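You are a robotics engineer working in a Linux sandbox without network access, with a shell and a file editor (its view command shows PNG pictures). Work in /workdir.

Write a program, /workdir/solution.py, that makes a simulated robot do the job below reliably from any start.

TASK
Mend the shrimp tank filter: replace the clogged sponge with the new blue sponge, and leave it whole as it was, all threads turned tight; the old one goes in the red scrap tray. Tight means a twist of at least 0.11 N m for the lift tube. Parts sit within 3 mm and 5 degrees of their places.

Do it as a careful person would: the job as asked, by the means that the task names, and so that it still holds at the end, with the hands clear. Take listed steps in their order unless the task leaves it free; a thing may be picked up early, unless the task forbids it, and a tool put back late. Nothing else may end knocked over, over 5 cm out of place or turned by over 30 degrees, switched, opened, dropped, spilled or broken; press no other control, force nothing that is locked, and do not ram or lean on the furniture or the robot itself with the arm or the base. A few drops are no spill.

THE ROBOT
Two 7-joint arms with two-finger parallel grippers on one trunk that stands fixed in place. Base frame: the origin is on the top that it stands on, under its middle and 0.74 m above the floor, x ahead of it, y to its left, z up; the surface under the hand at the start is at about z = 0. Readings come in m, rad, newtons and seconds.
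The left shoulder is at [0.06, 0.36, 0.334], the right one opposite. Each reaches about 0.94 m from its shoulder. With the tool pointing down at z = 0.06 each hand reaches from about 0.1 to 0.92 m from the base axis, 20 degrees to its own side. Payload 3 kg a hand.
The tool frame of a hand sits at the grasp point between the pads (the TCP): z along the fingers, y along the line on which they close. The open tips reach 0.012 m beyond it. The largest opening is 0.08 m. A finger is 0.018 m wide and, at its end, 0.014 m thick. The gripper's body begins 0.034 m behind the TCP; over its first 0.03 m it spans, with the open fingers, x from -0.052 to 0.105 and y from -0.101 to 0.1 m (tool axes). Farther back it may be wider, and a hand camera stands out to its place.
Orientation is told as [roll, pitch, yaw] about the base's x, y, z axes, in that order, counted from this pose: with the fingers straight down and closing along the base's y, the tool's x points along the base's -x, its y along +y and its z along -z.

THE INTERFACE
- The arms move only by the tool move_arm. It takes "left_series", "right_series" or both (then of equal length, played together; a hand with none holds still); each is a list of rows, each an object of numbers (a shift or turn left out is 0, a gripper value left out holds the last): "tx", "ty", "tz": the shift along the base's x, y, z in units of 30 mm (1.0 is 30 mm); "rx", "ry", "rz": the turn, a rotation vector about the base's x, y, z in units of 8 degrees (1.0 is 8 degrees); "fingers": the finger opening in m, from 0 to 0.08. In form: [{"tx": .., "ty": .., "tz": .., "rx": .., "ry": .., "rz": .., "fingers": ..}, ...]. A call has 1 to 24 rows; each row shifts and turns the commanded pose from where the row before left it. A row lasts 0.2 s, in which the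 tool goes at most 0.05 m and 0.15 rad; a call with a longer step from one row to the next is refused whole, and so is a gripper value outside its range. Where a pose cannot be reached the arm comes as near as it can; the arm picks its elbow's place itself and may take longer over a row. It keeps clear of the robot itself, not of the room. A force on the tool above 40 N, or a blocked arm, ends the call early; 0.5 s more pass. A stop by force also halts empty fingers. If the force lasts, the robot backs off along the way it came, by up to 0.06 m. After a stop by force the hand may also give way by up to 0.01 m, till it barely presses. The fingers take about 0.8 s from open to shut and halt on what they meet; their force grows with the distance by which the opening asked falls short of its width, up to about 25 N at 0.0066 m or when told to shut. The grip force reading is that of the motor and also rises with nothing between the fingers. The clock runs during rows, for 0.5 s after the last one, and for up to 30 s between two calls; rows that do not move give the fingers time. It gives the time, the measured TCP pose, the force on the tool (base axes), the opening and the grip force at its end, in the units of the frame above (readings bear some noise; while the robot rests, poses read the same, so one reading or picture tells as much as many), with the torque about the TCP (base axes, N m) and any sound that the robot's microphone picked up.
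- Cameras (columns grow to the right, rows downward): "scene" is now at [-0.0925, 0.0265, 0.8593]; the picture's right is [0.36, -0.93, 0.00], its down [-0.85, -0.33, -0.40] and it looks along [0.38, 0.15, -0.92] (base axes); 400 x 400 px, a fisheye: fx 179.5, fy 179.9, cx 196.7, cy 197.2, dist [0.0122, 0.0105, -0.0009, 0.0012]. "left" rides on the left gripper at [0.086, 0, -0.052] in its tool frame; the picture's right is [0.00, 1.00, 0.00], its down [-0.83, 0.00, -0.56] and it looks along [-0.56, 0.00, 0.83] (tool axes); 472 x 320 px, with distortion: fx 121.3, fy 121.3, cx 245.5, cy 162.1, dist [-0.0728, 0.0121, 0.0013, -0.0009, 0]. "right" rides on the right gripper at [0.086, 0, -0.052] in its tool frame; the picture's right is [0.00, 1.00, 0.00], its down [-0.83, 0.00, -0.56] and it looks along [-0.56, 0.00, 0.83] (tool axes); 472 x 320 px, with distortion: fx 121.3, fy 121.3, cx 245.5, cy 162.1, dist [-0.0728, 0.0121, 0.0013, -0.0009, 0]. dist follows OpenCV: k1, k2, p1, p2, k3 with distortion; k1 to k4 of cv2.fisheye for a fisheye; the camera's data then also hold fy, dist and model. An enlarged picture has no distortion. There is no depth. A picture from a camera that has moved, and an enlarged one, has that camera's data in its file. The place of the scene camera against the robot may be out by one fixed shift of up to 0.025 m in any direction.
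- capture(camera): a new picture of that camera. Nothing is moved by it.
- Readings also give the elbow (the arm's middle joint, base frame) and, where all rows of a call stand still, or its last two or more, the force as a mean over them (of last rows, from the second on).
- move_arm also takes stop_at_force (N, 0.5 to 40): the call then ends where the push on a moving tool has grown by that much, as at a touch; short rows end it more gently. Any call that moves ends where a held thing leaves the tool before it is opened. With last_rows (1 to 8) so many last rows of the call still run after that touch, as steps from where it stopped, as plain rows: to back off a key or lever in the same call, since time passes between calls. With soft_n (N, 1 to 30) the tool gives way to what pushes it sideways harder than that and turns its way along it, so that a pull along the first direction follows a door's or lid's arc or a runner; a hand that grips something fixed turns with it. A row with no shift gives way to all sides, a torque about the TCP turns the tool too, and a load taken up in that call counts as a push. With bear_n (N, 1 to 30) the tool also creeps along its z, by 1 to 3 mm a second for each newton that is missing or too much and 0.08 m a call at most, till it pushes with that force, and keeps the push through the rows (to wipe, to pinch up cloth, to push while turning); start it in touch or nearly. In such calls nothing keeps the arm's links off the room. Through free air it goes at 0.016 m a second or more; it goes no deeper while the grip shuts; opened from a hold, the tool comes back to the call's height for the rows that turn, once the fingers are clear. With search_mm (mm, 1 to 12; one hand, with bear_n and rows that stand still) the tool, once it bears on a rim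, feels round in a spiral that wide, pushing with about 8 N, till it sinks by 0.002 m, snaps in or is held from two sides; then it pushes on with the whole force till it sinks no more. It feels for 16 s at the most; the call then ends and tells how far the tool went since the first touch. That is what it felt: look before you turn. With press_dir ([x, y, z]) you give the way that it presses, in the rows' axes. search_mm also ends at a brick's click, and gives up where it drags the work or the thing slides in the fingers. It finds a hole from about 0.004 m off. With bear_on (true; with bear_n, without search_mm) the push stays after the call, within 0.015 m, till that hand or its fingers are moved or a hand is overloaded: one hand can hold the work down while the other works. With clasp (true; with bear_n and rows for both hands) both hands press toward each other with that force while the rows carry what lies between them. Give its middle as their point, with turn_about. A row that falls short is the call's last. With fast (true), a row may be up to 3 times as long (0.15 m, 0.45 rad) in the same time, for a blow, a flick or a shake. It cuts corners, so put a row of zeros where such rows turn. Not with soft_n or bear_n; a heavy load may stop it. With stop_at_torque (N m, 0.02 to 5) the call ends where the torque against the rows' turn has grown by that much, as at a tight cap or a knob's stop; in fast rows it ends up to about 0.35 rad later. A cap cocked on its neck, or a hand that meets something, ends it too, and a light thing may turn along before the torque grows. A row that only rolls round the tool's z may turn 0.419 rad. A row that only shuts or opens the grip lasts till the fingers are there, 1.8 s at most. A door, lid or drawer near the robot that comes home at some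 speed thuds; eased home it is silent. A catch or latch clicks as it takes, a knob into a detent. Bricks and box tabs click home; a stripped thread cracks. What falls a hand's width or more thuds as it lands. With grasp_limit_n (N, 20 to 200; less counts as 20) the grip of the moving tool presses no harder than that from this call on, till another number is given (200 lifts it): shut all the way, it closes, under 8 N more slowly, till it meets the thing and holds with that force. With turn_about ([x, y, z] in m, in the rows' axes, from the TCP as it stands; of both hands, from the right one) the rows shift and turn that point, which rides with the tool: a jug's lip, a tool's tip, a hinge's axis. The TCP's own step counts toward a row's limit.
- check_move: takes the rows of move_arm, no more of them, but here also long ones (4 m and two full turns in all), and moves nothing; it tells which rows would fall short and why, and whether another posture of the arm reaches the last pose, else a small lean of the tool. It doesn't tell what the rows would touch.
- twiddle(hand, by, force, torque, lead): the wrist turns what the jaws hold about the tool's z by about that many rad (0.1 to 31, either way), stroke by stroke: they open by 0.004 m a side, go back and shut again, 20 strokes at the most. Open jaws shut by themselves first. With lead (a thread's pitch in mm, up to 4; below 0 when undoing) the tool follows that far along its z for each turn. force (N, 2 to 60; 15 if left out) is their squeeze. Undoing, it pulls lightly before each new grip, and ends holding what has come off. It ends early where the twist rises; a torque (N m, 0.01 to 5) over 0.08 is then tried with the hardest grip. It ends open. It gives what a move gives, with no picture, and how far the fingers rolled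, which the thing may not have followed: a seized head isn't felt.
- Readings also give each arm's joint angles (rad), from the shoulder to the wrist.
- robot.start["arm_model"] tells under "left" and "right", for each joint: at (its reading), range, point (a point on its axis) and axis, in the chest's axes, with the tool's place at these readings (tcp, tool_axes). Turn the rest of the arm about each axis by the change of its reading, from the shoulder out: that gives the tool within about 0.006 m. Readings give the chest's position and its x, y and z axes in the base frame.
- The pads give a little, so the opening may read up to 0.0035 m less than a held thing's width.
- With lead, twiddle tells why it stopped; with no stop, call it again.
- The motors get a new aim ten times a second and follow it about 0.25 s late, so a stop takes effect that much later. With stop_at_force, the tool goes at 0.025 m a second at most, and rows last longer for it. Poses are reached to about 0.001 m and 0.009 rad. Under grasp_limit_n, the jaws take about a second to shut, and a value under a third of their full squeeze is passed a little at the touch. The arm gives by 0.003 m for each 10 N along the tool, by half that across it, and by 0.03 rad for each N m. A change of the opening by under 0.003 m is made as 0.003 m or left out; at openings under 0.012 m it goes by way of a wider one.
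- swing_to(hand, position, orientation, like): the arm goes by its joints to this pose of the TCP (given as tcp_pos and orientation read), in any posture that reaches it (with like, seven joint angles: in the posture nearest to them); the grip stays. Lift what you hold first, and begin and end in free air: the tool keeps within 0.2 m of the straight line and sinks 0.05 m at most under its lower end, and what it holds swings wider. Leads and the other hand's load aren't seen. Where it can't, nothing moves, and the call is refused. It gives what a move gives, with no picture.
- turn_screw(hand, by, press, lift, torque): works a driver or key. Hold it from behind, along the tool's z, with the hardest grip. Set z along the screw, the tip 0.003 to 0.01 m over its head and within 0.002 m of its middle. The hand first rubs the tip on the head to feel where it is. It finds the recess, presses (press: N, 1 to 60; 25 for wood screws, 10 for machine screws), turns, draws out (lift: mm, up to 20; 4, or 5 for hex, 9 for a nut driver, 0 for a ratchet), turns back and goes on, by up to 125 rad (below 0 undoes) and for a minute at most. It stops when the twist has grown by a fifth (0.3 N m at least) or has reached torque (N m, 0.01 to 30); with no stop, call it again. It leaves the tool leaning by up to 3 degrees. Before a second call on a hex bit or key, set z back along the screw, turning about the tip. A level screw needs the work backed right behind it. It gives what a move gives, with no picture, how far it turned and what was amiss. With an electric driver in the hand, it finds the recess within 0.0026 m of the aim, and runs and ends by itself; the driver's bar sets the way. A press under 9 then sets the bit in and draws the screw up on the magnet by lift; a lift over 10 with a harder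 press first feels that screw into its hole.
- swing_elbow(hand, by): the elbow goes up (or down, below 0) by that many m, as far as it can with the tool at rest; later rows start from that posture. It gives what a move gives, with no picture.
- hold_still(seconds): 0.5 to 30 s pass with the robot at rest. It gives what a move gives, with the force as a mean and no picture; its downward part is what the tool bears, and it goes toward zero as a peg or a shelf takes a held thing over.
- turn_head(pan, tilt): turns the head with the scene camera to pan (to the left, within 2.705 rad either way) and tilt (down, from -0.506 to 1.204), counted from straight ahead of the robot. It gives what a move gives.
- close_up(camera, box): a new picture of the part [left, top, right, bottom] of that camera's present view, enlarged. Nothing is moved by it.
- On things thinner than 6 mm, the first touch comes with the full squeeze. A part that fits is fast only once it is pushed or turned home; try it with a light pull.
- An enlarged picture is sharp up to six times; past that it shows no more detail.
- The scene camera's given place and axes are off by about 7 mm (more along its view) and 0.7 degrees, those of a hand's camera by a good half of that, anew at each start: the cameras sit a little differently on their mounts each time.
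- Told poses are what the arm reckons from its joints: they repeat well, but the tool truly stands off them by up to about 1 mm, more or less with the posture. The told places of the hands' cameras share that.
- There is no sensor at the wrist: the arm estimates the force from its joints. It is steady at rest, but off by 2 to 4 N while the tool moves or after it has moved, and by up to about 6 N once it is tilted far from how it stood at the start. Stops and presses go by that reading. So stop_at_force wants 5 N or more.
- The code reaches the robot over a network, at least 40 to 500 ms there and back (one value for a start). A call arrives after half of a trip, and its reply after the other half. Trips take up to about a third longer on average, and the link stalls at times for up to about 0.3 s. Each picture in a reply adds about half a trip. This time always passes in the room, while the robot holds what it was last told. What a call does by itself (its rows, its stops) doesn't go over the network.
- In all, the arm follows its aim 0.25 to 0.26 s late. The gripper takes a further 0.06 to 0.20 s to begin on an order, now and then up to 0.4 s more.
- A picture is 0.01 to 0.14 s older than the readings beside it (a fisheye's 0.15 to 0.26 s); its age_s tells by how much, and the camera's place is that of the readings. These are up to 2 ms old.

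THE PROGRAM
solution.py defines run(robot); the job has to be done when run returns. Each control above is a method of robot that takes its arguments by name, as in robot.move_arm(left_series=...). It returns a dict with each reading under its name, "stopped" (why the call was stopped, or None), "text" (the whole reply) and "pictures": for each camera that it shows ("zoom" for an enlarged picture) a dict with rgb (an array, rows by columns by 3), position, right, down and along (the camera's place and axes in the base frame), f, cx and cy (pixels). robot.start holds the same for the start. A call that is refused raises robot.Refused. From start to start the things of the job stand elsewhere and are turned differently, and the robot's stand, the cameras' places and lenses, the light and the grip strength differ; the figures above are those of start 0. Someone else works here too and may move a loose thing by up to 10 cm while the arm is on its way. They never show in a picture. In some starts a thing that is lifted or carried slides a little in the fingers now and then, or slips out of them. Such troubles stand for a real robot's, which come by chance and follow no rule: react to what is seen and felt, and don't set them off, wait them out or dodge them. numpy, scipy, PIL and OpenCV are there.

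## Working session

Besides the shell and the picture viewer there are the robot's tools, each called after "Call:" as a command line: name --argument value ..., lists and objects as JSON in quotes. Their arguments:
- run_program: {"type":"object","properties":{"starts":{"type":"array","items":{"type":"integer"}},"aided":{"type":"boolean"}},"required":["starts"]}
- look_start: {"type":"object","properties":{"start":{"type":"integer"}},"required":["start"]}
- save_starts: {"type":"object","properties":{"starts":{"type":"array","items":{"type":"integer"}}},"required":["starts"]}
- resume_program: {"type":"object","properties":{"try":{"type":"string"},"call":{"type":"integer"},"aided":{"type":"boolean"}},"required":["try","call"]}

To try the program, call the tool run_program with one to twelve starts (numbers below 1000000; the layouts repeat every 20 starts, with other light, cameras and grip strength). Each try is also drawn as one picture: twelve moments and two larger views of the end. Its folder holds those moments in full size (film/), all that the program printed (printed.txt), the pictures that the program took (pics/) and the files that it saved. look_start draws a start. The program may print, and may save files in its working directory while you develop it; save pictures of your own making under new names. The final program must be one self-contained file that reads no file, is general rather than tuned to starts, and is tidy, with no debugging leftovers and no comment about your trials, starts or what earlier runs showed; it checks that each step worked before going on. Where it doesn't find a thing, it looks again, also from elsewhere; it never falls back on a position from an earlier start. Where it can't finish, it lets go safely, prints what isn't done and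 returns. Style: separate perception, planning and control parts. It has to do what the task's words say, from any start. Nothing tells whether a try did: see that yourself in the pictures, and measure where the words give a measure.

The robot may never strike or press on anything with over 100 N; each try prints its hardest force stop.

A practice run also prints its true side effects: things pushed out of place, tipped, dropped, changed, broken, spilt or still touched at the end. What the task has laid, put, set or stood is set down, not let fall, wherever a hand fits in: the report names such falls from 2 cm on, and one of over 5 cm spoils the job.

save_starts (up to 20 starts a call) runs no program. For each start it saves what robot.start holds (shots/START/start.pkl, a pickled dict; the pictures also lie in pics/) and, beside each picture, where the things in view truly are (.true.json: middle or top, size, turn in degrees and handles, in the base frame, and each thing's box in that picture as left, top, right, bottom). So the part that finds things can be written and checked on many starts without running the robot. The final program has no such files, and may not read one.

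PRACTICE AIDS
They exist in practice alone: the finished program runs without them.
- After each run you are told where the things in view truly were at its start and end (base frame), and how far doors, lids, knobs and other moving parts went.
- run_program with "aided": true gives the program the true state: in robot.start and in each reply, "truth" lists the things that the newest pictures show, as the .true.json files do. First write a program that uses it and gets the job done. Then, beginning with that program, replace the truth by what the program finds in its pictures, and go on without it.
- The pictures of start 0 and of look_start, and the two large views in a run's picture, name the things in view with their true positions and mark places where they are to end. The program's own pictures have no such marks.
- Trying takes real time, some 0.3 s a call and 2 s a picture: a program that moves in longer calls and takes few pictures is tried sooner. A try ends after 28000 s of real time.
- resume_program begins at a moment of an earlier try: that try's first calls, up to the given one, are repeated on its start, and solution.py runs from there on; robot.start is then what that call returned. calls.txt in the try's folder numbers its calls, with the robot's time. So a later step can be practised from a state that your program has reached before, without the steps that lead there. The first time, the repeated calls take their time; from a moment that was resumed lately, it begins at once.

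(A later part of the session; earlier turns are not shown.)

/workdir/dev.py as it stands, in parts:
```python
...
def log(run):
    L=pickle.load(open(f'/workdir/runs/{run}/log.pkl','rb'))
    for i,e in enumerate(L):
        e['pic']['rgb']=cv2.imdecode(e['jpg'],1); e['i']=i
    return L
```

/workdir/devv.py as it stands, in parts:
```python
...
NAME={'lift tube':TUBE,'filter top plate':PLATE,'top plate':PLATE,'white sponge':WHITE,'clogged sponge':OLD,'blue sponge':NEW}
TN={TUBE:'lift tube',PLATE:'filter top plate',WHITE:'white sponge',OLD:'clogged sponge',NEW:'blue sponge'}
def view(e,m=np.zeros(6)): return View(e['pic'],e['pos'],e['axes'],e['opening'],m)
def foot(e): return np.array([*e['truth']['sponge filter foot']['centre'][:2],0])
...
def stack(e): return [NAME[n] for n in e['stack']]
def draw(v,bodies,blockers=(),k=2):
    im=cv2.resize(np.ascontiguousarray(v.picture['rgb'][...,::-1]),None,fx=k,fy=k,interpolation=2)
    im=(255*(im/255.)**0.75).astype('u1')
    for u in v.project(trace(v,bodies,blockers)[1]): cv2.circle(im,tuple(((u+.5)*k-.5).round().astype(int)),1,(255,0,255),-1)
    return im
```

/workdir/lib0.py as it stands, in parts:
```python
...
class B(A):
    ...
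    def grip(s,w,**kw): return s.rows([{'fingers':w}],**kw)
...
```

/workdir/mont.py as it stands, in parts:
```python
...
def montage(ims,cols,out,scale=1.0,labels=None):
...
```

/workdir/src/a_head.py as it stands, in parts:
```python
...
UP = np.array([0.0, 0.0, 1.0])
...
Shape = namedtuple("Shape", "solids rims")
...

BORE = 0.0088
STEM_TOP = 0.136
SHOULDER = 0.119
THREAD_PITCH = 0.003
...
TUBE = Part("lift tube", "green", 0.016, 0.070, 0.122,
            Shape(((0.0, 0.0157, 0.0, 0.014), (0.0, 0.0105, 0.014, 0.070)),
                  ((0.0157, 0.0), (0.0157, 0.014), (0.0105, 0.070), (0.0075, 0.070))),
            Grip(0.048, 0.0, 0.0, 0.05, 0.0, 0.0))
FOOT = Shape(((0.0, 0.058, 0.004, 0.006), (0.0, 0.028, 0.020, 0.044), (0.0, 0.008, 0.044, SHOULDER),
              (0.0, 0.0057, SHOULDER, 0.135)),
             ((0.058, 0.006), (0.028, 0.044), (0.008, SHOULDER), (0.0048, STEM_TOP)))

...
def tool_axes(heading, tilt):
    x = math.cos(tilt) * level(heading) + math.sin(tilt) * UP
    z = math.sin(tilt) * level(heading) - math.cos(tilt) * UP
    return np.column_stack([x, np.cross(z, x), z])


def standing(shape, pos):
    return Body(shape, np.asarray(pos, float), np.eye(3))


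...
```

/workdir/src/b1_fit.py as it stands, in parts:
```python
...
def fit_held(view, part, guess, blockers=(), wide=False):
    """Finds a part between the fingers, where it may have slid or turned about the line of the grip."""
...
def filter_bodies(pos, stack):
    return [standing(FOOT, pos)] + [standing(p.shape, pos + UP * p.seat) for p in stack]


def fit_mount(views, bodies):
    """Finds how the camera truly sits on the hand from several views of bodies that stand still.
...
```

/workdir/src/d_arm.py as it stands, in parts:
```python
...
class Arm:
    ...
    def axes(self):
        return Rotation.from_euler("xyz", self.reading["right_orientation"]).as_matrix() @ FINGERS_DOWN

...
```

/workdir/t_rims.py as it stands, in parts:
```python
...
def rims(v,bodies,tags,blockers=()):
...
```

```bash
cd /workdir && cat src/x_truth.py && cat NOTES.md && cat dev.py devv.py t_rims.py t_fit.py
```

```text
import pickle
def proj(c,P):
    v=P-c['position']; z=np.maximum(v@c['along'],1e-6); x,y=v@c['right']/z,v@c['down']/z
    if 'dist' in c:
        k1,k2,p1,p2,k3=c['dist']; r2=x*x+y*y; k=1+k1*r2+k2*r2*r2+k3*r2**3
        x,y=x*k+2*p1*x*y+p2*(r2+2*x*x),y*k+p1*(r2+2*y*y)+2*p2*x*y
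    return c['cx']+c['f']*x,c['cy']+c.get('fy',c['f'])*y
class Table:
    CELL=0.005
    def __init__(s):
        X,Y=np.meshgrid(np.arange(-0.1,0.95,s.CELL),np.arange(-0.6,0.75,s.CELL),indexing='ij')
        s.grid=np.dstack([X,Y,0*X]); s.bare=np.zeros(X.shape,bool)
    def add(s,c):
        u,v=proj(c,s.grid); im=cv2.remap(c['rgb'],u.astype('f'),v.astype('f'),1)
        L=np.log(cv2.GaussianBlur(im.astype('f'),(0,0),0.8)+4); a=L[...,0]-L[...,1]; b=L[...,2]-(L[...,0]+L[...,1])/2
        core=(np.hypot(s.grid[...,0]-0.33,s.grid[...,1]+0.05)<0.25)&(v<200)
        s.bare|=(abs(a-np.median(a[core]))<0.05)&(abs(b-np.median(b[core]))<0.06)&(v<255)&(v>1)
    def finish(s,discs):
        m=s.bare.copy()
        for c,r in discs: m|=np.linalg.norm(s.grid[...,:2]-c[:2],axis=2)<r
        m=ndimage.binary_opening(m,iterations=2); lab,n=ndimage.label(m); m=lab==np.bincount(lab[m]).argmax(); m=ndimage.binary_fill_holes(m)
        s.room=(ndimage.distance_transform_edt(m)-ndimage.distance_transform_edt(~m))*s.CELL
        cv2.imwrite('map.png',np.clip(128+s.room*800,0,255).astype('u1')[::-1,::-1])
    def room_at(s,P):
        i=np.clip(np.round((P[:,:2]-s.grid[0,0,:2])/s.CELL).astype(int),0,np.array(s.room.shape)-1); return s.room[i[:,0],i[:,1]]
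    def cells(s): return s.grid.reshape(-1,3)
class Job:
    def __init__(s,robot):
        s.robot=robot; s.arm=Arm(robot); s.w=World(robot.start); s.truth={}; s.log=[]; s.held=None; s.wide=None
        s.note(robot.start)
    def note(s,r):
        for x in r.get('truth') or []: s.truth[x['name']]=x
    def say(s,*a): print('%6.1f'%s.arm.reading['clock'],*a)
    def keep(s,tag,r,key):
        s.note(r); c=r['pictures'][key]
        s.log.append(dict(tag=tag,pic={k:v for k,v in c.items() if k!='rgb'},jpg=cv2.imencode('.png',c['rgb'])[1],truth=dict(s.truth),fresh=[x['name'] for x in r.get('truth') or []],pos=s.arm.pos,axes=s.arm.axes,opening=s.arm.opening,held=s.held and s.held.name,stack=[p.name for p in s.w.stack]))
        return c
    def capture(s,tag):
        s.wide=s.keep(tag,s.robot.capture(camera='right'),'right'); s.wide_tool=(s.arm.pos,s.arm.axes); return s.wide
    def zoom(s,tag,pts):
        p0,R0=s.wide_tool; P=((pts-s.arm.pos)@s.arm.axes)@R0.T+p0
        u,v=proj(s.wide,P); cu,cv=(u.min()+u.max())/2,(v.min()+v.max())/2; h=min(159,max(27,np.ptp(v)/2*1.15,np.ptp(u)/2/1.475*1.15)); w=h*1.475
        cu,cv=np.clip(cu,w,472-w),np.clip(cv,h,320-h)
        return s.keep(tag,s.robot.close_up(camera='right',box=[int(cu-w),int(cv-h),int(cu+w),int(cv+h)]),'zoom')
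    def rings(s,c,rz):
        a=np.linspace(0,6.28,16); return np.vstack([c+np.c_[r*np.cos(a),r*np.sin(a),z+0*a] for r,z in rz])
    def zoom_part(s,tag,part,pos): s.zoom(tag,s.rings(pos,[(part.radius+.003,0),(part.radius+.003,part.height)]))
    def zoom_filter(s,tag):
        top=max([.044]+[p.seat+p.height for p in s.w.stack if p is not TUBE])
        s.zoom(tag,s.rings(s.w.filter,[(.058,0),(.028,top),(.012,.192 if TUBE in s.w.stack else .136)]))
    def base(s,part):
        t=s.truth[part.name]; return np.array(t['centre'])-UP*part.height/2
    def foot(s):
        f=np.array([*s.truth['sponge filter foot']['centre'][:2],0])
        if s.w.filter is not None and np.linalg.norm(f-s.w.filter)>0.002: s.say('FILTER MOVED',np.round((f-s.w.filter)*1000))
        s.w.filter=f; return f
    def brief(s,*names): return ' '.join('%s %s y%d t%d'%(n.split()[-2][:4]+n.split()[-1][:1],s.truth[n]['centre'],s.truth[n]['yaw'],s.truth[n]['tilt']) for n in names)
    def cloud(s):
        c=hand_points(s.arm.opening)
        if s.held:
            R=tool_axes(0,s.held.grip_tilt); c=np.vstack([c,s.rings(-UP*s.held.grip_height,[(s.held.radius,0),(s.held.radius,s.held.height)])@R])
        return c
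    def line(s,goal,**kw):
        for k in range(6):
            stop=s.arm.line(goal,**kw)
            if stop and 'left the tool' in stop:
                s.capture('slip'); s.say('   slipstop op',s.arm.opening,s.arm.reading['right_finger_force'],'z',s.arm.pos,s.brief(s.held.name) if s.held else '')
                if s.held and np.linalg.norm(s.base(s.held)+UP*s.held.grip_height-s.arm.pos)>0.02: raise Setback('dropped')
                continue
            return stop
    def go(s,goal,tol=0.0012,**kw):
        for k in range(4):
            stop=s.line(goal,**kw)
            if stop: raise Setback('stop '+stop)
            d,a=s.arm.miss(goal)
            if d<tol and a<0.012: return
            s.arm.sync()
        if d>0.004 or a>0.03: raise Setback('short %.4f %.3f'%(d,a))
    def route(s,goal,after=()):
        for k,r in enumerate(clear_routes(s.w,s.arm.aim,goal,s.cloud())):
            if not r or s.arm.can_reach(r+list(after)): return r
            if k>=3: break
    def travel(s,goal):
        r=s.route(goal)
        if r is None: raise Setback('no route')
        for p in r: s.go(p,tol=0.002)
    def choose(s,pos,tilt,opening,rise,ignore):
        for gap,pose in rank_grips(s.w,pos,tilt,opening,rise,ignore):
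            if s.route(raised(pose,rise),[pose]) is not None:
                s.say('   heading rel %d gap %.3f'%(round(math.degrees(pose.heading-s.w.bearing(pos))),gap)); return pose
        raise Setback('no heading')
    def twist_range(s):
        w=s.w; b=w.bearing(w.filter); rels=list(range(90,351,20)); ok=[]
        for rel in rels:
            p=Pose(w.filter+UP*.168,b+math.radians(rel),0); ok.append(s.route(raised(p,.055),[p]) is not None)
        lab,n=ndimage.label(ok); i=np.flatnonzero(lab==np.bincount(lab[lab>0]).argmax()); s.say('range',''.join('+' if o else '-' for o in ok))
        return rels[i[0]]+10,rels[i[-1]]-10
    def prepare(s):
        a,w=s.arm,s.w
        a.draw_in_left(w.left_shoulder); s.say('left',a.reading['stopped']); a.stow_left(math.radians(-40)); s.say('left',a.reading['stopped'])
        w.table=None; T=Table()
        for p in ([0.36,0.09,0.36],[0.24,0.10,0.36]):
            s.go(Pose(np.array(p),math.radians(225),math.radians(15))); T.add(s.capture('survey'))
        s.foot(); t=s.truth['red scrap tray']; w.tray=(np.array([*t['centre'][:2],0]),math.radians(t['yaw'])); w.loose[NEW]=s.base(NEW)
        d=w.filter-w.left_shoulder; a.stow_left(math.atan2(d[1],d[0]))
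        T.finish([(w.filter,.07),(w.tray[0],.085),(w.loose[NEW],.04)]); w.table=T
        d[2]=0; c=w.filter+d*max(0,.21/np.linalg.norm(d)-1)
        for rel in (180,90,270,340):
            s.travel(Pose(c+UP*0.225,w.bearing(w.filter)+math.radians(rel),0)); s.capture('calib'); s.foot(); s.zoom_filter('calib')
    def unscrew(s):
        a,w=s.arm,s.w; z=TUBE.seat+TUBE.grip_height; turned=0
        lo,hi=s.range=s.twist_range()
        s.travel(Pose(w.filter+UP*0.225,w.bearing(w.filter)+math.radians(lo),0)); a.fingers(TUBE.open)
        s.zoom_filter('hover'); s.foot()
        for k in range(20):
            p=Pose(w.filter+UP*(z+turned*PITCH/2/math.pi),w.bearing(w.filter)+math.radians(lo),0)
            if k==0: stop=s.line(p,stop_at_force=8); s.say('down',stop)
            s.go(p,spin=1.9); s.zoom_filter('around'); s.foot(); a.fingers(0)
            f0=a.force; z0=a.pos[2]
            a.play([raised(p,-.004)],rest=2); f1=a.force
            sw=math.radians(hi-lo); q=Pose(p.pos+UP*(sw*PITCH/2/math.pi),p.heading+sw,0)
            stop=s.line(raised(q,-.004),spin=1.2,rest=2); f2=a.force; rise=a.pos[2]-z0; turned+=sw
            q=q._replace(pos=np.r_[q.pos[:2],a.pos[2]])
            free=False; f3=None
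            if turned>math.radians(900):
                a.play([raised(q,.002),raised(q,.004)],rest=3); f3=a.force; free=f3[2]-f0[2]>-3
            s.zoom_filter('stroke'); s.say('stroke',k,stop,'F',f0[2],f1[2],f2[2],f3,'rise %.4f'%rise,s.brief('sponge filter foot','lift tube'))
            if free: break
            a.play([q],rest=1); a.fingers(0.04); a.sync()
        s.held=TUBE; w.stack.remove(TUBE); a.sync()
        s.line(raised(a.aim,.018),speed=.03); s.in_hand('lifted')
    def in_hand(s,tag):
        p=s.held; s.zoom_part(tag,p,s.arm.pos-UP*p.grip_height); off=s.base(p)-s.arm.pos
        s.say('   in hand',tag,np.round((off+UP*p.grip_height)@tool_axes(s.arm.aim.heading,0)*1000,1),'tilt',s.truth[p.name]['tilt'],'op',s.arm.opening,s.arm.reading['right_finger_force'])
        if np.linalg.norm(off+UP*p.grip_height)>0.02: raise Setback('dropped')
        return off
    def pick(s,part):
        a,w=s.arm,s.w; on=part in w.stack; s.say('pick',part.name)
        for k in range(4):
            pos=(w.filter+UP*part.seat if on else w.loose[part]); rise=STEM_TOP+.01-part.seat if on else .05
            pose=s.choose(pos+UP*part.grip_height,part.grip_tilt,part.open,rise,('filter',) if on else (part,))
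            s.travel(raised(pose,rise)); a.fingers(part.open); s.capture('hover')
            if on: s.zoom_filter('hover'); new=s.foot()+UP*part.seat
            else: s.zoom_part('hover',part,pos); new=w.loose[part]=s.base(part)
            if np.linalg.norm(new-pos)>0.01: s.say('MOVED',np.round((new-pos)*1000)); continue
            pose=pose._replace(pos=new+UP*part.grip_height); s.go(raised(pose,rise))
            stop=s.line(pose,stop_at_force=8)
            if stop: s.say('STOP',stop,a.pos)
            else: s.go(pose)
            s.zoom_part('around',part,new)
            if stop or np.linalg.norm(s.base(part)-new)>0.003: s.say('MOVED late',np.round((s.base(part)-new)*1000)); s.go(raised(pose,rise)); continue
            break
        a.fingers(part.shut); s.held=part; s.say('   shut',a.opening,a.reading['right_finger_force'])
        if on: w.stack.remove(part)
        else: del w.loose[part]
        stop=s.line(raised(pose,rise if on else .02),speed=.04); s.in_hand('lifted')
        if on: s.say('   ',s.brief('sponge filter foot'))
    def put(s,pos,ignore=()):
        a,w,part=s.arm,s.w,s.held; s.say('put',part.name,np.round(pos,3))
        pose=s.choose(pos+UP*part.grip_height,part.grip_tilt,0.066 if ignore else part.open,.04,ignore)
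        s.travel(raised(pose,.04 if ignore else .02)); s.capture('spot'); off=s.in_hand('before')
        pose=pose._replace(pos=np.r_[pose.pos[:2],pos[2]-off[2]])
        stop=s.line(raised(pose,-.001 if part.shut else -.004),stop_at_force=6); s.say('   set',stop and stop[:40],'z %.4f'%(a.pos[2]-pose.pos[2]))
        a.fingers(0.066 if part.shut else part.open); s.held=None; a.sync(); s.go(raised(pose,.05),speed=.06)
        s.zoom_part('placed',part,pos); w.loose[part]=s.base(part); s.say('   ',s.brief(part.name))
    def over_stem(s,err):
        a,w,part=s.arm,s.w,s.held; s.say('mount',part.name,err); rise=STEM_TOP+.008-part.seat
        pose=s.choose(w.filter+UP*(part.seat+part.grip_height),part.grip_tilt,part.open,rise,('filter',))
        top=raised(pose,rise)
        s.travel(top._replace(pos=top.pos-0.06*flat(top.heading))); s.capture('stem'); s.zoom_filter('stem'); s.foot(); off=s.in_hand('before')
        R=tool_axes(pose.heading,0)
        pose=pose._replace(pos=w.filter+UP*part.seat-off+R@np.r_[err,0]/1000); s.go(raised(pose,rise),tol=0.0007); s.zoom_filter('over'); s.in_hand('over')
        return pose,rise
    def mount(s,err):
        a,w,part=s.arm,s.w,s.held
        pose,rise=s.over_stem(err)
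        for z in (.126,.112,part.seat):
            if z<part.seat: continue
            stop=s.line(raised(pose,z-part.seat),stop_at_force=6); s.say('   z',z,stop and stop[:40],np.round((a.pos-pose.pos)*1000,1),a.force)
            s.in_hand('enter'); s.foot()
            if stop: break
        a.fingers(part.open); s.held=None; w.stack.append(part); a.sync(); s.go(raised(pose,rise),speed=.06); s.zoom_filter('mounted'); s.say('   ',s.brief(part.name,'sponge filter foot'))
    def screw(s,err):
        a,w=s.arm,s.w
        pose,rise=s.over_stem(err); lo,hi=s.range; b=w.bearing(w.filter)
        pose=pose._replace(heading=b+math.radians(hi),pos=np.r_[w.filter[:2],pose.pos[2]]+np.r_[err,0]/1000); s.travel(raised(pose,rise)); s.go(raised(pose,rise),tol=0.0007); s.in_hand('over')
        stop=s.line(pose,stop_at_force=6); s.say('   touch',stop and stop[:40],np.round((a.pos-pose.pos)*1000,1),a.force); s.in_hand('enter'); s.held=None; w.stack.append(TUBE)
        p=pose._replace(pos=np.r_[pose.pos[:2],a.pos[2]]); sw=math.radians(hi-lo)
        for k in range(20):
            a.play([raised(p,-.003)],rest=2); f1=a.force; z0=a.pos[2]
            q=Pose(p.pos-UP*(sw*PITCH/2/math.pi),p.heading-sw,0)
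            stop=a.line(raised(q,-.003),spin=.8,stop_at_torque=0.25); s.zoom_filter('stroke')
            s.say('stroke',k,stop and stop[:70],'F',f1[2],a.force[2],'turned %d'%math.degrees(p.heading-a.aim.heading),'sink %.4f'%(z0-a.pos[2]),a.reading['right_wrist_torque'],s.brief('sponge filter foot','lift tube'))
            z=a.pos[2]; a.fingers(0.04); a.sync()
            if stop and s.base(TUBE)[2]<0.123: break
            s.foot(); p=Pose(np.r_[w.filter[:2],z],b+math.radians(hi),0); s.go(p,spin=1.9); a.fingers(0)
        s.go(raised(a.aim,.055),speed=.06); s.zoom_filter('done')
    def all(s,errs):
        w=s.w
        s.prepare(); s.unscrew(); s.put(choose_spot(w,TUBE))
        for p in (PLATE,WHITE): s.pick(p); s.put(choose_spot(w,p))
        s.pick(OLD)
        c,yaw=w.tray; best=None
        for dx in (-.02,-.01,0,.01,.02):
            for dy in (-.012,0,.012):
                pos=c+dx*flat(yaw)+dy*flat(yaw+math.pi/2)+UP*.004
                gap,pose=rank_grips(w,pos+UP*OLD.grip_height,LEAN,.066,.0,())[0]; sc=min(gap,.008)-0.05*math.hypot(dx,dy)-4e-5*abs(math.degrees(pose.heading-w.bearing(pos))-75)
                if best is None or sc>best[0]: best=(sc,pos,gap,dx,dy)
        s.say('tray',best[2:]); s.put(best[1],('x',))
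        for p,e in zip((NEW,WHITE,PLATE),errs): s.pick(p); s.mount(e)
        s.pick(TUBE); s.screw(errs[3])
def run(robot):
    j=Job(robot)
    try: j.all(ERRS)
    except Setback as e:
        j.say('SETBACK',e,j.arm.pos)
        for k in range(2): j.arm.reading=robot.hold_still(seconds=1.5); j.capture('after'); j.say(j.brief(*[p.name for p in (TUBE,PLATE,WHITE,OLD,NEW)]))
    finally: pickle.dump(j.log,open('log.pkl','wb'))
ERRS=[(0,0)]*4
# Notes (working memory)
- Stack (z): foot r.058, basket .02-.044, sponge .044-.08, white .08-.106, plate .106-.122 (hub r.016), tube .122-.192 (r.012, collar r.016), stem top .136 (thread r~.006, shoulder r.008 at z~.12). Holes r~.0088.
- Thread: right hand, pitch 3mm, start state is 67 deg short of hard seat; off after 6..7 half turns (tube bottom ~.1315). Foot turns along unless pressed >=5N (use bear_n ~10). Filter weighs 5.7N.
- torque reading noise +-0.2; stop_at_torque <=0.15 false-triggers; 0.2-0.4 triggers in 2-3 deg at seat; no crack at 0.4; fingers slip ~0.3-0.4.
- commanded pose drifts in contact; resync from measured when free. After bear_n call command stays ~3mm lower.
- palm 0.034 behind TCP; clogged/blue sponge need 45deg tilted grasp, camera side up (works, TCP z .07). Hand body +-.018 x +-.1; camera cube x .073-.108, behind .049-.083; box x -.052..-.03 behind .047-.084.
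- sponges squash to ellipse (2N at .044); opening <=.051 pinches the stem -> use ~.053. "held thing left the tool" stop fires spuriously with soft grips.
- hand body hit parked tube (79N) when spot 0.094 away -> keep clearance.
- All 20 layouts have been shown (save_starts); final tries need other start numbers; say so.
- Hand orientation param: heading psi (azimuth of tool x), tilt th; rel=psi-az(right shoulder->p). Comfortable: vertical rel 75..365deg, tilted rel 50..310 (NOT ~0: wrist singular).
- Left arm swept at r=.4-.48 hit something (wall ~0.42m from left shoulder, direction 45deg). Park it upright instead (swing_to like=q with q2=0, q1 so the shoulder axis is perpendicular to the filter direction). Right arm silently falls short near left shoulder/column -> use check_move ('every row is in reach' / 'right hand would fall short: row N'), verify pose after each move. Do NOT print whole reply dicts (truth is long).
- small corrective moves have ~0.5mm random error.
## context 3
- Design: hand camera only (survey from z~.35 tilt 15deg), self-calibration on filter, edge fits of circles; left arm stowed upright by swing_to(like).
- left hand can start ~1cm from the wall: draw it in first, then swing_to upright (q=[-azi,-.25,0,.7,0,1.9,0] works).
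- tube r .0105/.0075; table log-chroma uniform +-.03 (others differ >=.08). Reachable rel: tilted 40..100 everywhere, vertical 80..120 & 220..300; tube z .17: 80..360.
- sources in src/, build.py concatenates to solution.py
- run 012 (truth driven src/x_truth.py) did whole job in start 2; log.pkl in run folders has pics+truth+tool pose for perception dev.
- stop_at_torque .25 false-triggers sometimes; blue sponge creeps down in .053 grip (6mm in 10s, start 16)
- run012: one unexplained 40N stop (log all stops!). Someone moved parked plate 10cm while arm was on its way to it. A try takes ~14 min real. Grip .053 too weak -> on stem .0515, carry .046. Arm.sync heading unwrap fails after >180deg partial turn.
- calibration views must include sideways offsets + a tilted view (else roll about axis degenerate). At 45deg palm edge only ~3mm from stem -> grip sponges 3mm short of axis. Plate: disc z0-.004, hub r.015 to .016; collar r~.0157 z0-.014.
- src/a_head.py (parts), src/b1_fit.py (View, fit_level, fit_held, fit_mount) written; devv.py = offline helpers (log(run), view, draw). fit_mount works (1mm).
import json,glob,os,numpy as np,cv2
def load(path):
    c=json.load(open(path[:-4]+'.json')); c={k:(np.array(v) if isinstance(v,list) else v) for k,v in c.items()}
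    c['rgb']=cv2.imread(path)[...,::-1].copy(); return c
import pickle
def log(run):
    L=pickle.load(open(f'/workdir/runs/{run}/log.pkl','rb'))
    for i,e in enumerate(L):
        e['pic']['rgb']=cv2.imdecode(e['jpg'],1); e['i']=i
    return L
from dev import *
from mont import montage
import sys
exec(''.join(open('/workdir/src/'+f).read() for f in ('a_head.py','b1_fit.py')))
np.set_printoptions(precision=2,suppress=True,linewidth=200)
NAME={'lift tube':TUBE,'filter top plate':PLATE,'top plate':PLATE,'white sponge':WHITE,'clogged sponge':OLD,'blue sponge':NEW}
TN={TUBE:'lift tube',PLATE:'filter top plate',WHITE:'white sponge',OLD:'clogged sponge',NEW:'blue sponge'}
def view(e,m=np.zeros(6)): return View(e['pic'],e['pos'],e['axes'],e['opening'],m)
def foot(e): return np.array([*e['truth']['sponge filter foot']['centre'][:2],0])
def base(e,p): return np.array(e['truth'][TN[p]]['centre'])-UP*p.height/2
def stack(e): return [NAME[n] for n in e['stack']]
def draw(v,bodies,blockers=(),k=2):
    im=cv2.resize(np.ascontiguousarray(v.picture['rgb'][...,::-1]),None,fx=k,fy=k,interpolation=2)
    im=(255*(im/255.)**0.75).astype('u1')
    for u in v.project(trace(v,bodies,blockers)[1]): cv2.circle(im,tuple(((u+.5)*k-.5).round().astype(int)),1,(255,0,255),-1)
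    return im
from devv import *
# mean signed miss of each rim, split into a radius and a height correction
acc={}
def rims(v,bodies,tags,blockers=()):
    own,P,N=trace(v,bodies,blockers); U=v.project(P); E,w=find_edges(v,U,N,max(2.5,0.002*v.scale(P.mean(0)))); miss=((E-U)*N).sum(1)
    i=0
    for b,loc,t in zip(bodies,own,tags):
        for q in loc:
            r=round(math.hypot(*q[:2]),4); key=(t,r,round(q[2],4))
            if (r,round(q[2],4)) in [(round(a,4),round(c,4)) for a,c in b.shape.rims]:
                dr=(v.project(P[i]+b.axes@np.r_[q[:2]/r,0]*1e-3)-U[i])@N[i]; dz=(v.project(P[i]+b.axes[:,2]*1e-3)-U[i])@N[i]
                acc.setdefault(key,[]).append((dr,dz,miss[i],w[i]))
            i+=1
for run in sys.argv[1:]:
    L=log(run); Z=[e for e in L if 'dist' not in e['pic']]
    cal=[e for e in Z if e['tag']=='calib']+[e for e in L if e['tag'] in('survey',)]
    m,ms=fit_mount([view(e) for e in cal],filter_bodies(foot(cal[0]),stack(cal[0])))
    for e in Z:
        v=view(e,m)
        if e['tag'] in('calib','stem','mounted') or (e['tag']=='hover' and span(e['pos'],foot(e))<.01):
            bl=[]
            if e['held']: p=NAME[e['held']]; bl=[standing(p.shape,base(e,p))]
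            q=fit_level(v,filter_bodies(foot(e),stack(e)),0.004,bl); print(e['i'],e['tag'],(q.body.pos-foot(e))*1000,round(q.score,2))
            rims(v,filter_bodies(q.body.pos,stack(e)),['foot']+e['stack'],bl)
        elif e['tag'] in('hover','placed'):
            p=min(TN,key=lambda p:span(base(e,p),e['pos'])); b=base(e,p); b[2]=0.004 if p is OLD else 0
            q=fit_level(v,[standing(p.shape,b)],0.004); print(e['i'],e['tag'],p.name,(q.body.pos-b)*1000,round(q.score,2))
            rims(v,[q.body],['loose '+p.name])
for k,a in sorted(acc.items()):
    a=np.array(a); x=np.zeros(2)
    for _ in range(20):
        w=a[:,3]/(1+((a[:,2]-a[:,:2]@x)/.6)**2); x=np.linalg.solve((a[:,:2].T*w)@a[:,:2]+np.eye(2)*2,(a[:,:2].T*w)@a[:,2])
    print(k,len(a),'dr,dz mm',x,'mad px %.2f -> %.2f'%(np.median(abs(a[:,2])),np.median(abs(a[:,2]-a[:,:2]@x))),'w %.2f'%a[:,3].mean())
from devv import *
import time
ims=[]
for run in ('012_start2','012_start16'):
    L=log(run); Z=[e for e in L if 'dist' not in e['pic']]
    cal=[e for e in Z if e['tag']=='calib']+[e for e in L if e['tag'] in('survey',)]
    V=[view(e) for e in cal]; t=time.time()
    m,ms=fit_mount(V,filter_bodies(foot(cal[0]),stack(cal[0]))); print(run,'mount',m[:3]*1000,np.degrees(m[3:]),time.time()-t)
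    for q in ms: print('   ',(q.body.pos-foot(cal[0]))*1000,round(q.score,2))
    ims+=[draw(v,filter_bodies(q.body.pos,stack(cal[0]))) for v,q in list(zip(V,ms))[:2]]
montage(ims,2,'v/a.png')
```

```bash
cd /workdir && python3 - <<'E'
s=open('t_rims.py').read()
s=s.replace("round(q.score,2))\n            rims(v,filter_bodies","round(q.score,2))\n            if q.score<0.6: continue\n            rims(v,filter_bodies")
s=s.replace("round(q.score,2))\n            rims(v,[q.body]","round(q.score,2))\n            if q.score<0.6: continue\n            rims(v,[q.body]")
open('t_rims.py','w').write(s)
E
python3 t_rims.py 012_start2 012_start16; cat mont.py; nproc
```

```text
3 calib [-0.31  0.88 -0.  ] 0.87
5 calib [-0.54  0.78  0.  ] 0.86
7 calib [-0.56  0.52 -0.  ] 0.86
9 calib [-0.49  0.47  0.  ] 0.85
10 hover [-0.37  0.93  0.  ] 0.86
24 placed lift tube [0.12 0.97 0.  ] 0.81
26 hover [-0.57  0.72  0.  ] 0.8
31 placed top plate [0.11 0.89 0.  ] 0.86
33 hover [0.46 0.55 0.  ] 0.85
38 placed white sponge [0.29 0.03 0.  ] 0.87
40 hover [ 0.34 -0.12 -0.  ] 0.87
46 placed clogged sponge [0.48 0.5  0.  ] 0.85
48 hover blue sponge [0.91 0.8  0.  ] 0.96
53 stem [-0.34  0.33 -0.  ] 0.86
60 mounted [0.92 0.7  0.  ] 0.83
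62 hover white sponge [0.4  0.15 0.  ] 0.87
66 stem [ 0.77  0.59 -0.  ] 0.87
73 mounted [0.81 0.5  0.  ] 0.83
75 hover top plate [-4. -4.  0.] 0.0
77 hover top plate [0.66 0.56 0.  ] 0.87
81 stem [-0.6   1.19 -0.  ] 0.79
88 mounted [-0.25  1.29  0.  ] 0.8
90 hover lift tube [0.29 0.9  0.  ] 0.79
94 stem [-0.81  1.51  0.  ] 0.77
3 calib [-0.71  0.35  0.  ] 0.84
5 calib [-0.27  0.27 -0.  ] 0.86
7 calib [-0.69  0.38  0.  ] 0.81
9 calib [-0.39  0.56 -0.  ] 0.81
10 hover [-0.06  0.06 -0.  ] 0.85
30 placed lift tube [ 0.49 -0.2   0.  ] 0.82
32 hover [-0.52  0.7   0.  ] 0.75
37 placed top plate [-0.01  0.28  0.  ] 0.88
39 hover [ 0.21 -0.26  0.  ] 0.81
44 placed white sponge [0.74 1.03 0.  ] 0.92
46 hover [0.53 0.07 0.  ] 0.83
51 placed clogged sponge [ 0.7  -0.51  0.  ] 0.82
53 hover blue sponge [ 1.18 -0.01  0.  ] 0.95
57 stem [-0.15  0.33 -0.  ] 0.88
64 mounted [0.84 0.28 0.  ] 0.85
66 hover white sponge [0.68 0.77 0.  ] 0.91
70 stem [ 0.8   0.33 -0.  ] 0.86
77 mounted [ 0.17 -0.02  0.  ] 0.82
79 hover top plate [-0.2   0.36  0.  ] 0.87
('blue sponge', 0.0088, np.float64(0.0)) 14 dr,dz mm [0.13 0.  ] mad px 1.17 -> 0.93 w 0.95
('blue sponge', 0.0088, np.float64(0.036)) 97 dr,dz mm [-0.03  0.65] mad px 0.61 -> 0.51 w 0.96
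('blue sponge', 0.028, np.float64(0.001)) 47 dr,dz mm [-0.03  0.3 ] mad px 0.40 -> 0.26 w 0.99
('blue sponge', 0.028, np.float64(0.035)) 272 dr,dz mm [ 0.1  -0.37] mad px 0.34 -> 0.34 w 0.98
('clogged sponge', 0.0088, np.float64(0.0)) 10 dr,dz mm [0.11 0.01] mad px 0.58 -> 0.79 w 0.91
('clogged sponge', 0.0088, np.float64(0.036)) 49 dr,dz mm [-0.09 -0.08] mad px 0.49 -> 0.66 w 0.92
('clogged sponge', 0.028, np.float64(0.001)) 327 dr,dz mm [ 0.78 -1.57] mad px 1.60 -> 0.54 w 0.95
('clogged sponge', 0.028, np.float64(0.035)) 453 dr,dz mm [-0.12  0.79] mad px 0.40 -> 0.27 w 0.98
('filter top plate', 0.0088, np.float64(0.016)) 118 dr,dz mm [0.03 0.15] mad px 0.43 -> 0.37 w 0.80
('filter top plate', 0.015, np.float64(0.016)) 162 dr,dz mm [0.17 0.06] mad px 0.61 -> 0.47 w 0.68
('filter top plate', 0.028, np.float64(0.0)) 360 dr,dz mm [-0.07 -0.5 ] mad px 0.32 -> 0.35 w 0.99
('filter top plate', 0.028, np.float64(0.004)) 733 dr,dz mm [ 0.21 -0.54] mad px 0.40 -> 0.50 w 0.98
('foot', 0.0048, np.float64(0.136)) 510 dr,dz mm [0.42 0.85] mad px 1.70 -> 1.16 w 0.94
('foot', 0.008, np.float64(0.119)) 402 dr,dz mm [0.11 1.  ] mad px 1.29 -> 1.17 w 0.94
('foot', 0.028, np.float64(0.044)) 487 dr,dz mm [-0.04 -4.24] mad px 1.41 -> 0.72 w 0.97
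('foot', 0.058, np.float64(0.006)) 2235 dr,dz mm [-0.46  0.54] mad px 1.13 -> 1.05 w 0.95
('lift tube', 0.0075, np.float64(0.07)) 333 dr,dz mm [-0.11  0.11] mad px 0.29 -> 0.15 w 0.97
('lift tube', 0.0105, np.float64(0.07)) 371 dr,dz mm [ 0.04 -0.04] mad px 0.20 -> 0.18 w 0.93
('lift tube', 0.0157, np.float64(0.0)) 223 dr,dz mm [ 0.36 -0.25] mad px 0.83 -> 0.21 w 0.98
('lift tube', 0.0157, np.float64(0.014)) 330 dr,dz mm [0.07 3.54] mad px 2.37 -> 0.44 w 0.88
('loose blue sponge', 0.0088, np.float64(0.0)) 37 dr,dz mm [0.42 0.29] mad px 1.65 -> 0.29 w 0.97
('loose blue sponge', 0.0088, np.float64(0.036)) 72 dr,dz mm [-0.06  0.37] mad px 0.22 -> 0.11 w 1.00
('loose blue sponge', 0.028, np.float64(0.035)) 126 dr,dz mm [ 0.12 -0.36] mad px 0.22 -> 0.12 w 0.99
('loose clogged sponge', 0.0088, np.float64(0.0)) 39 dr,dz mm [0.45 0.29] mad px 1.79 -> 0.36 w 0.95
('loose clogged sponge', 0.0088, np.float64(0.036)) 72 dr,dz mm [-0.04  0.18] mad px 0.15 -> 0.11 w 0.97
('loose clogged sponge', 0.028, np.float64(0.035)) 126 dr,dz mm [ 0.12 -0.28] mad px 0.29 -> 0.18 w 0.95
('loose lift tube', 0.0075, np.float64(0.07)) 102 dr,dz mm [-0.    0.03] mad px 0.11 -> 0.10 w 0.99
('loose lift tube', 0.0105, np.float64(0.07)) 114 dr,dz mm [ 0.15 -0.07] mad px 0.44 -> 0.15 w 0.95
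('loose lift tube', 0.0157, np.float64(0.0)) 66 dr,dz mm [0.43 0.14] mad px 1.16 -> 0.33 w 0.93
('loose lift tube', 0.0157, np.float64(0.014)) 99 dr,dz mm [0.15 3.23] mad px 3.96 -> 0.47 w 0.87
('loose top plate', 0.0088, np.float64(0.016)) 144 dr,dz mm [-0.02  0.29] mad px 0.65 -> 0.22 w 0.95
('loose top plate', 0.015, np.float64(0.016)) 180 dr,dz mm [0.16 0.25] mad px 0.59 -> 0.35 w 0.85
('loose top plate', 0.028, np.float64(0.0)) 110 dr,dz mm [ 0.06 -0.04] mad px 0.47 -> 0.22 w 0.97
('loose top plate', 0.028, np.float64(0.004)) 252 dr,dz mm [0.19 0.21] mad px 1.23 -> 0.45 w 0.98
('loose white sponge', 0.0088, np.float64(0.0)) 82 dr,dz mm [0.43 0.21] mad px 1.79 -> 0.42 w 0.95
('loose white sponge', 0.0088, np.float64(0.026)) 144 dr,dz mm [-0.09  0.37] mad px 0.23 -> 0.13 w 1.00
('loose white sponge', 0.028, np.float64(0.025)) 252 dr,dz mm [ 0.18 -0.47] mad px 0.44 -> 0.17 w 0.98
('white sponge', 0.0088, np.float64(0.0)) 24 dr,dz mm [0.03 0.02] mad px 1.28 -> 1.21 w 0.98
('white sponge', 0.0088, np.float64(0.026)) 112 dr,dz mm [0.04 0.76] mad px 0.32 -> 0.24 w 0.99
('white sponge', 0.028, np.float64(0.001)) 354 dr,dz mm [0.1  0.03] mad px 0.25 -> 0.18 w 0.99
('white sponge', 0.028, np.float64(0.025)) 671 dr,dz mm [-0.    0.37] mad px 0.49 -> 0.43 w 0.98
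import sys,cv2,numpy as np
def montage(ims,cols,out,scale=1.0,labels=None):
    ims=[cv2.imread(i) if isinstance(i,str) else i for i in ims]
    if scale!=1: ims=[cv2.resize(i,None,fx=scale,fy=scale,interpolation=cv2.INTER_AREA if scale<1 else cv2.INTER_CUBIC) for i in ims]
    h=max(i.shape[0] for i in ims); w=max(i.shape[1] for i in ims)
    rows=(len(ims)+cols-1)//cols
    M=np.zeros((rows*h,cols*w,3),np.uint8)
    for k,i in enumerate(ims):
        r,c=divmod(k,cols); M[r*h:r*h+i.shape[0],c*w:c*w+i.shape[1]]=i
        if labels: cv2.putText(M,str(labels[k]),(c*w+3,r*h+14),0,0.5,(0,255,255),1)
    cv2.imwrite(out,M)
if __name__=='__main__':
    out=sys.argv[1]; cols=int(sys.argv[2]); sc=float(sys.argv[3]); f=sys.argv[4:]
    montage(f,cols,out,sc,[x[-28:] for x in f])
2
```

```bash
cd /workdir && python3 - <<'E'
s=open('src/a_head.py').read()
s=s.replace("BORE = 0.0088","BORE = 0.009").replace("SHOULDER = 0.119","SHOULDER = 0.120")
s=s.replace("""            Shape(((0.0, 0.0157, 0.0, 0.014), (0.0, 0.0105, 0.014, 0.070)),
                  ((0.0157, 0.0), (0.0157, 0.014), (0.0105, 0.070), (0.0075, 0.070))),""","""            Shape(((0.0, 0.016, 0.0, 0.0175), (0.0, 0.0105, 0.0175, 0.070)),
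                  ((0.016, 0.0), (0.016, 0.0175), (0.0105, 0.070), (0.0075, 0.070))),""")
s=s.replace("""FOOT = Shape(((0.0, 0.058, 0.004, 0.006), (0.0, 0.028, 0.020, 0.044), (0.0, 0.008, 0.044, SHOULDER),
              (0.0, 0.0057, SHOULDER, 0.135)),
             ((0.058, 0.006), (0.028, 0.044), (0.008, SHOULDER), (0.0048, STEM_TOP)))""","""FOOT = Shape(((0.0, 0.0575, 0.004, 0.0065), (0.0, 0.028, 0.020, 0.040), (0.0, 0.008, 0.040, SHOULDER),
              (0.0, 0.0057, SHOULDER, 0.135)),
             ((0.0575, 0.0065), (0.028, 0.040), (0.008, SHOULDER), (0.0051, STEM_TOP)))""")
open('src/a_head.py','w').write(s)
E
python3 t_rims.py 012_start2 012_start16 | grep -v "^[0-9]" | grep -E "foot|tube|clog"
cat > t_held.py <<'E'
from devv import *
import time
ims=[];lab=[]
for run in sys.argv[1:]:
    L=log(run); Z=[e for e in L if 'dist' not in e['pic']]
    cal=[e for e in Z if e['tag']=='calib']+[e for e in L if e['tag'] in('survey',)]
    m,ms=fit_mount([view(e) for e in cal],filter_bodies(foot(cal[0]),stack(cal[0])))
    for e in Z:
        if e['held'] and e['tag'] in('lifted','before','over','enter') :
            if e['tag']=='over' and L[e['i']+1]['tag']=='over': continue
            p=NAME[e['held']]; v=view(e,m); t=time.time()
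            q=fit_held(v,p,standing(p.shape,e['pos']-UP*p.grip.height),wide=True)
            c=q.body.pos+q.body.axes[:,2]*p.height/2
            R=tool_axes(math.atan2(e['axes'][0,1],-e['axes'][1,1]),0)
            print(e['i'],e['tag'],p.name,'err',(c-e['truth'][TN[p]]['centre'])@R*1000,'tilt %.1f'%math.degrees(math.acos(q.body.axes[2,2])),e['truth'][TN[p]]['tilt'],'score %.2f'%q.score,'op %.4f'%e['opening'],'t %.1f'%(time.time()-t))
            ims.append(draw(v,[q.body],k=1)); lab.append('%d %s'%(e['i'],e['tag']))
montage(ims[:30],5,'v/a.png',0.7,lab)
E
python3 t_held.py 012_start2 012_start16
```

```text
('clogged sponge', 0.009, np.float64(0.0)) 12 dr,dz mm [0.04 0.01] mad px 0.96 -> 0.95 w 0.92
('clogged sponge', 0.009, np.float64(0.036)) 51 dr,dz mm [-0.14 -0.19] mad px 0.73 -> 0.65 w 0.92
('clogged sponge', 0.028, np.float64(0.001)) 326 dr,dz mm [ 0.69 -1.3 ] mad px 1.43 -> 0.57 w 0.95
('clogged sponge', 0.028, np.float64(0.035)) 452 dr,dz mm [-0.11  0.9 ] mad px 0.56 -> 0.36 w 0.98
('foot', 0.0051, np.float64(0.136)) 527 dr,dz mm [0.06 0.32] mad px 1.05 -> 0.99 w 0.95
('foot', 0.008, np.float64(0.12)) 427 dr,dz mm [0.09 0.35] mad px 0.98 -> 0.87 w 0.94
('foot', 0.028, np.float64(0.04)) 487 dr,dz mm [-0.09 -0.84] mad px 0.67 -> 0.59 w 0.97
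('foot', 0.0575, np.float64(0.0065)) 2206 dr,dz mm [-0.18  0.57] mad px 0.88 -> 0.88 w 0.95
('lift tube', 0.0075, np.float64(0.07)) 333 dr,dz mm [-0.09  0.04] mad px 0.22 -> 0.16 w 0.97
('lift tube', 0.0105, np.float64(0.07)) 371 dr,dz mm [ 0.08 -0.09] mad px 0.20 -> 0.23 w 0.94
('lift tube', 0.016, np.float64(0.0)) 226 dr,dz mm [ 0.07 -0.25] mad px 0.33 -> 0.22 w 0.98
('lift tube', 0.016, np.float64(0.0175)) 340 dr,dz mm [-0.13  0.23] mad px 0.51 -> 0.34 w 0.92
('loose clogged sponge', 0.009, np.float64(0.0)) 38 dr,dz mm [0.29 0.25] mad px 1.18 -> 0.34 w 0.95
('loose clogged sponge', 0.009, np.float64(0.036)) 72 dr,dz mm [-0.21 -0.03] mad px 0.95 -> 0.20 w 0.97
('loose clogged sponge', 0.028, np.float64(0.035)) 126 dr,dz mm [ 0.21 -0.43] mad px 0.46 -> 0.25 w 0.95
('loose lift tube', 0.0075, np.float64(0.07)) 102 dr,dz mm [ 0.03 -0.  ] mad px 0.18 -> 0.16 w 0.99
('loose lift tube', 0.0105, np.float64(0.07)) 114 dr,dz mm [ 0.18 -0.09] mad px 0.58 -> 0.15 w 0.95
('loose lift tube', 0.016, np.float64(0.0)) 68 dr,dz mm [0.14 0.17] mad px 0.48 -> 0.37 w 0.93
('loose lift tube', 0.016, np.float64(0.0175)) 102 dr,dz mm [-0.04  0.01] mad px 0.40 -> 0.40 w 0.88
21 lifted lift tube err [ 1.26 -0.29 -1.56] tilt 0.6 0 score 0.86 op 0.0207 t 0.2
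23 before lift tube err [ 1.39  1.21 -0.89] tilt 0.5 0 score 0.85 op 0.0206 t 0.2
28 lifted top plate err [ 2.26  0.7  -1.08] tilt 0.5 0 score 0.81 op 0.0288 t 0.2
30 before top plate err [ 1.5   0.92 -1.11] tilt 0.4 0 score 0.80 op 0.0288 t 0.2
35 lifted white sponge err [ 1.24  1.24 -2.17] tilt 3.3 1 score 0.81 op 0.0531 t 0.2
37 before white sponge err [ 0.7  -0.06 -2.19] tilt 2.9 1 score 0.80 op 0.0531 t 0.2
43 lifted clogged sponge err [ 0.32  0.67 -0.22] tilt 1.8 1 score 0.88 op 0.0531 t 0.2
45 before clogged sponge err [ 0.3   0.61 -0.77] tilt 2.2 1 score 0.83 op 0.0531 t 0.2
50 lifted blue sponge err [-0.47  1.16 -1.18] tilt 0.9 0 score 0.89 op 0.0532 t 0.2
54 before blue sponge err [-0.28  0.98 -0.07] tilt 1.7 1 score 0.92 op 0.0531 t 0.2
56 over blue sponge err [ 0.51  0.55 -0.8 ] tilt 0.8 2 score 0.90 op 0.0531 t 0.2
57 enter blue sponge err [ 0.26  0.53 -0.44] tilt 1.4 2 score 0.89 op 0.0532 t 0.2
58 enter blue sponge err [ 0.33  1.1  -1.02] tilt 1.8 1 score 0.80 op 0.0532 t 0.2
59 enter blue sponge err [ 1.39  1.14 -2.37] tilt 2.9 0 score 0.53 op 0.0533 t 0.2
64 lifted white sponge err [ 1.03  0.99 -1.59] tilt 3.9 1 score 0.76 op 0.0528 t 0.2
67 before white sponge err [ 0.05  1.03 -0.95] tilt 1.9 0 score 0.91 op 0.0528 t 0.2
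69 over white sponge err [ 0.47 -0.02 -1.24] tilt 1.5 0 score 0.93 op 0.0528 t 0.2
70 enter white sponge err [-0.09  0.52 -0.74] tilt 1.6 0 score 0.94 op 0.0528 t 0.2
71 enter white sponge err [ 0.45  1.04 -1.92] tilt 0.2 1 score 0.83 op 0.0528 t 0.2
72 enter white sponge err [-0.39  1.04 -3.77] tilt 18.0 0 score 0.54 op 0.0526 t 0.2
79 lifted top plate err [ 1.47  1.01 -1.48] tilt 0.5 0 score 0.85 op 0.0291 t 0.2
82 before top plate err [ 1.86  0.5  -1.03] tilt 0.6 0 score 0.81 op 0.0291 t 0.2
84 over top plate err [ 1.53  0.43 -1.72] tilt 0.9 1 score 0.80 op 0.0291 t 0.2
85 enter top plate err [ 2.32  1.1  -0.76] tilt 0.9 1 score 0.81 op 0.0291 t 0.2
86 enter top plate err [ 1.39  1.41 -0.76] tilt 0.8 1 score 0.66 op 0.0291 t 0.2
87 enter top plate err [ 1.95  0.35 -1.23] tilt 0.6 0 score 0.65 op 0.0291 t 0.2
92 lifted lift tube err [ 1.6   1.15 -1.56] tilt 0.5 0 score 0.87 op 0.0206 t 0.2
95 before lift tube err [ 1.08  0.8  -1.12] tilt 0.9 1 score 0.83 op 0.0206 t 0.2
98 over lift tube err [ 1.27 -0.49 -1.02] tilt 0.8 0 score 0.86 op 0.0206 t 0.2
99 enter lift tube err [ 1.59 -0.41 -1.25] tilt 0.4 0 score 0.88 op 0.0206 t 0.2
27 lifted lift tube err [ 0.05 -0.05 -1.09] tilt 0.3 0 score 0.78 op 0.0209 t 0.2
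29 before lift tube err [ 0.11  0.11 -0.64] tilt 0.2 0 score 0.82 op 0.0209 t 0.2
34 lifted top plate err [ 0.81  0.64 -0.6 ] tilt 0.1 0 score 0.77 op 0.0286 t 0.2
36 before top plate err [ 0.75  0.01 -1.28] tilt 0.4 0 score 0.84 op 0.0286 t 0.2
41 lifted white sponge err [ 0.22  0.28 -1.17] tilt 2.0 1 score 0.84 op 0.0532 t 0.2
43 before white sponge err [ 0.73 -0.18  0.36] tilt 4.8 0 score 0.78 op 0.0531 t 0.2
48 lifted clogged sponge err [-0.33 -0.08 -0.12] tilt 0.9 0 score 0.86 op 0.0524 t 0.2
50 before clogged sponge err [-0.26 -0.07  0.14] tilt 0.9 0 score 0.84 op 0.0524 t 0.2
55 lifted blue sponge err [-0.58 -0.09 -0.67] tilt 0.7 1 score 0.90 op 0.0526 t 0.2
58 before blue sponge err [-0.14  0.36  0.19] tilt 0.8 1 score 0.94 op 0.0526 t 0.2
60 over blue sponge err [-0.4  -0.04 -0.46] tilt 0.7 1 score 0.91 op 0.0526 t 0.2
61 enter blue sponge err [-0.4   0.43 -0.61] tilt 0.7 1 score 0.88 op 0.0526 t 0.2
62 enter blue sponge err [-1.5   0.8  -0.41] tilt 5.2 1 score 0.87 op 0.0526 t 0.2
63 enter blue sponge err [ 0.69  0.41 -1.98] tilt 2.6 0 score 0.57 op 0.0526 t 0.2
68 lifted white sponge err [ 0.5  -0.   -0.08] tilt 5.4 0 score 0.76 op 0.0518 t 0.2
71 before white sponge err [-0.74 -0.17  0.29] tilt 1.4 1 score 0.89 op 0.0517 t 0.2
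73 over white sponge err [-0.45  0.5   0.23] tilt 1.5 0 score 0.94 op 0.0519 t 0.2
74 enter white sponge err [-0.37  0.51  0.12] tilt 1.3 0 score 0.92 op 0.0518 t 0.2
75 enter white sponge err [-2.03  0.   -0.65] tilt 11.7 3 score 0.87 op 0.0517 t 0.2
76 enter white sponge err [-1.48  0.28 -1.07] tilt 19.3 0 score 0.54 op 0.0518 t 0.2
81 lifted top plate err [ 0.25 -0.28 -0.84] tilt 0.2 0 score 0.85 op 0.0286 t 0.2
```

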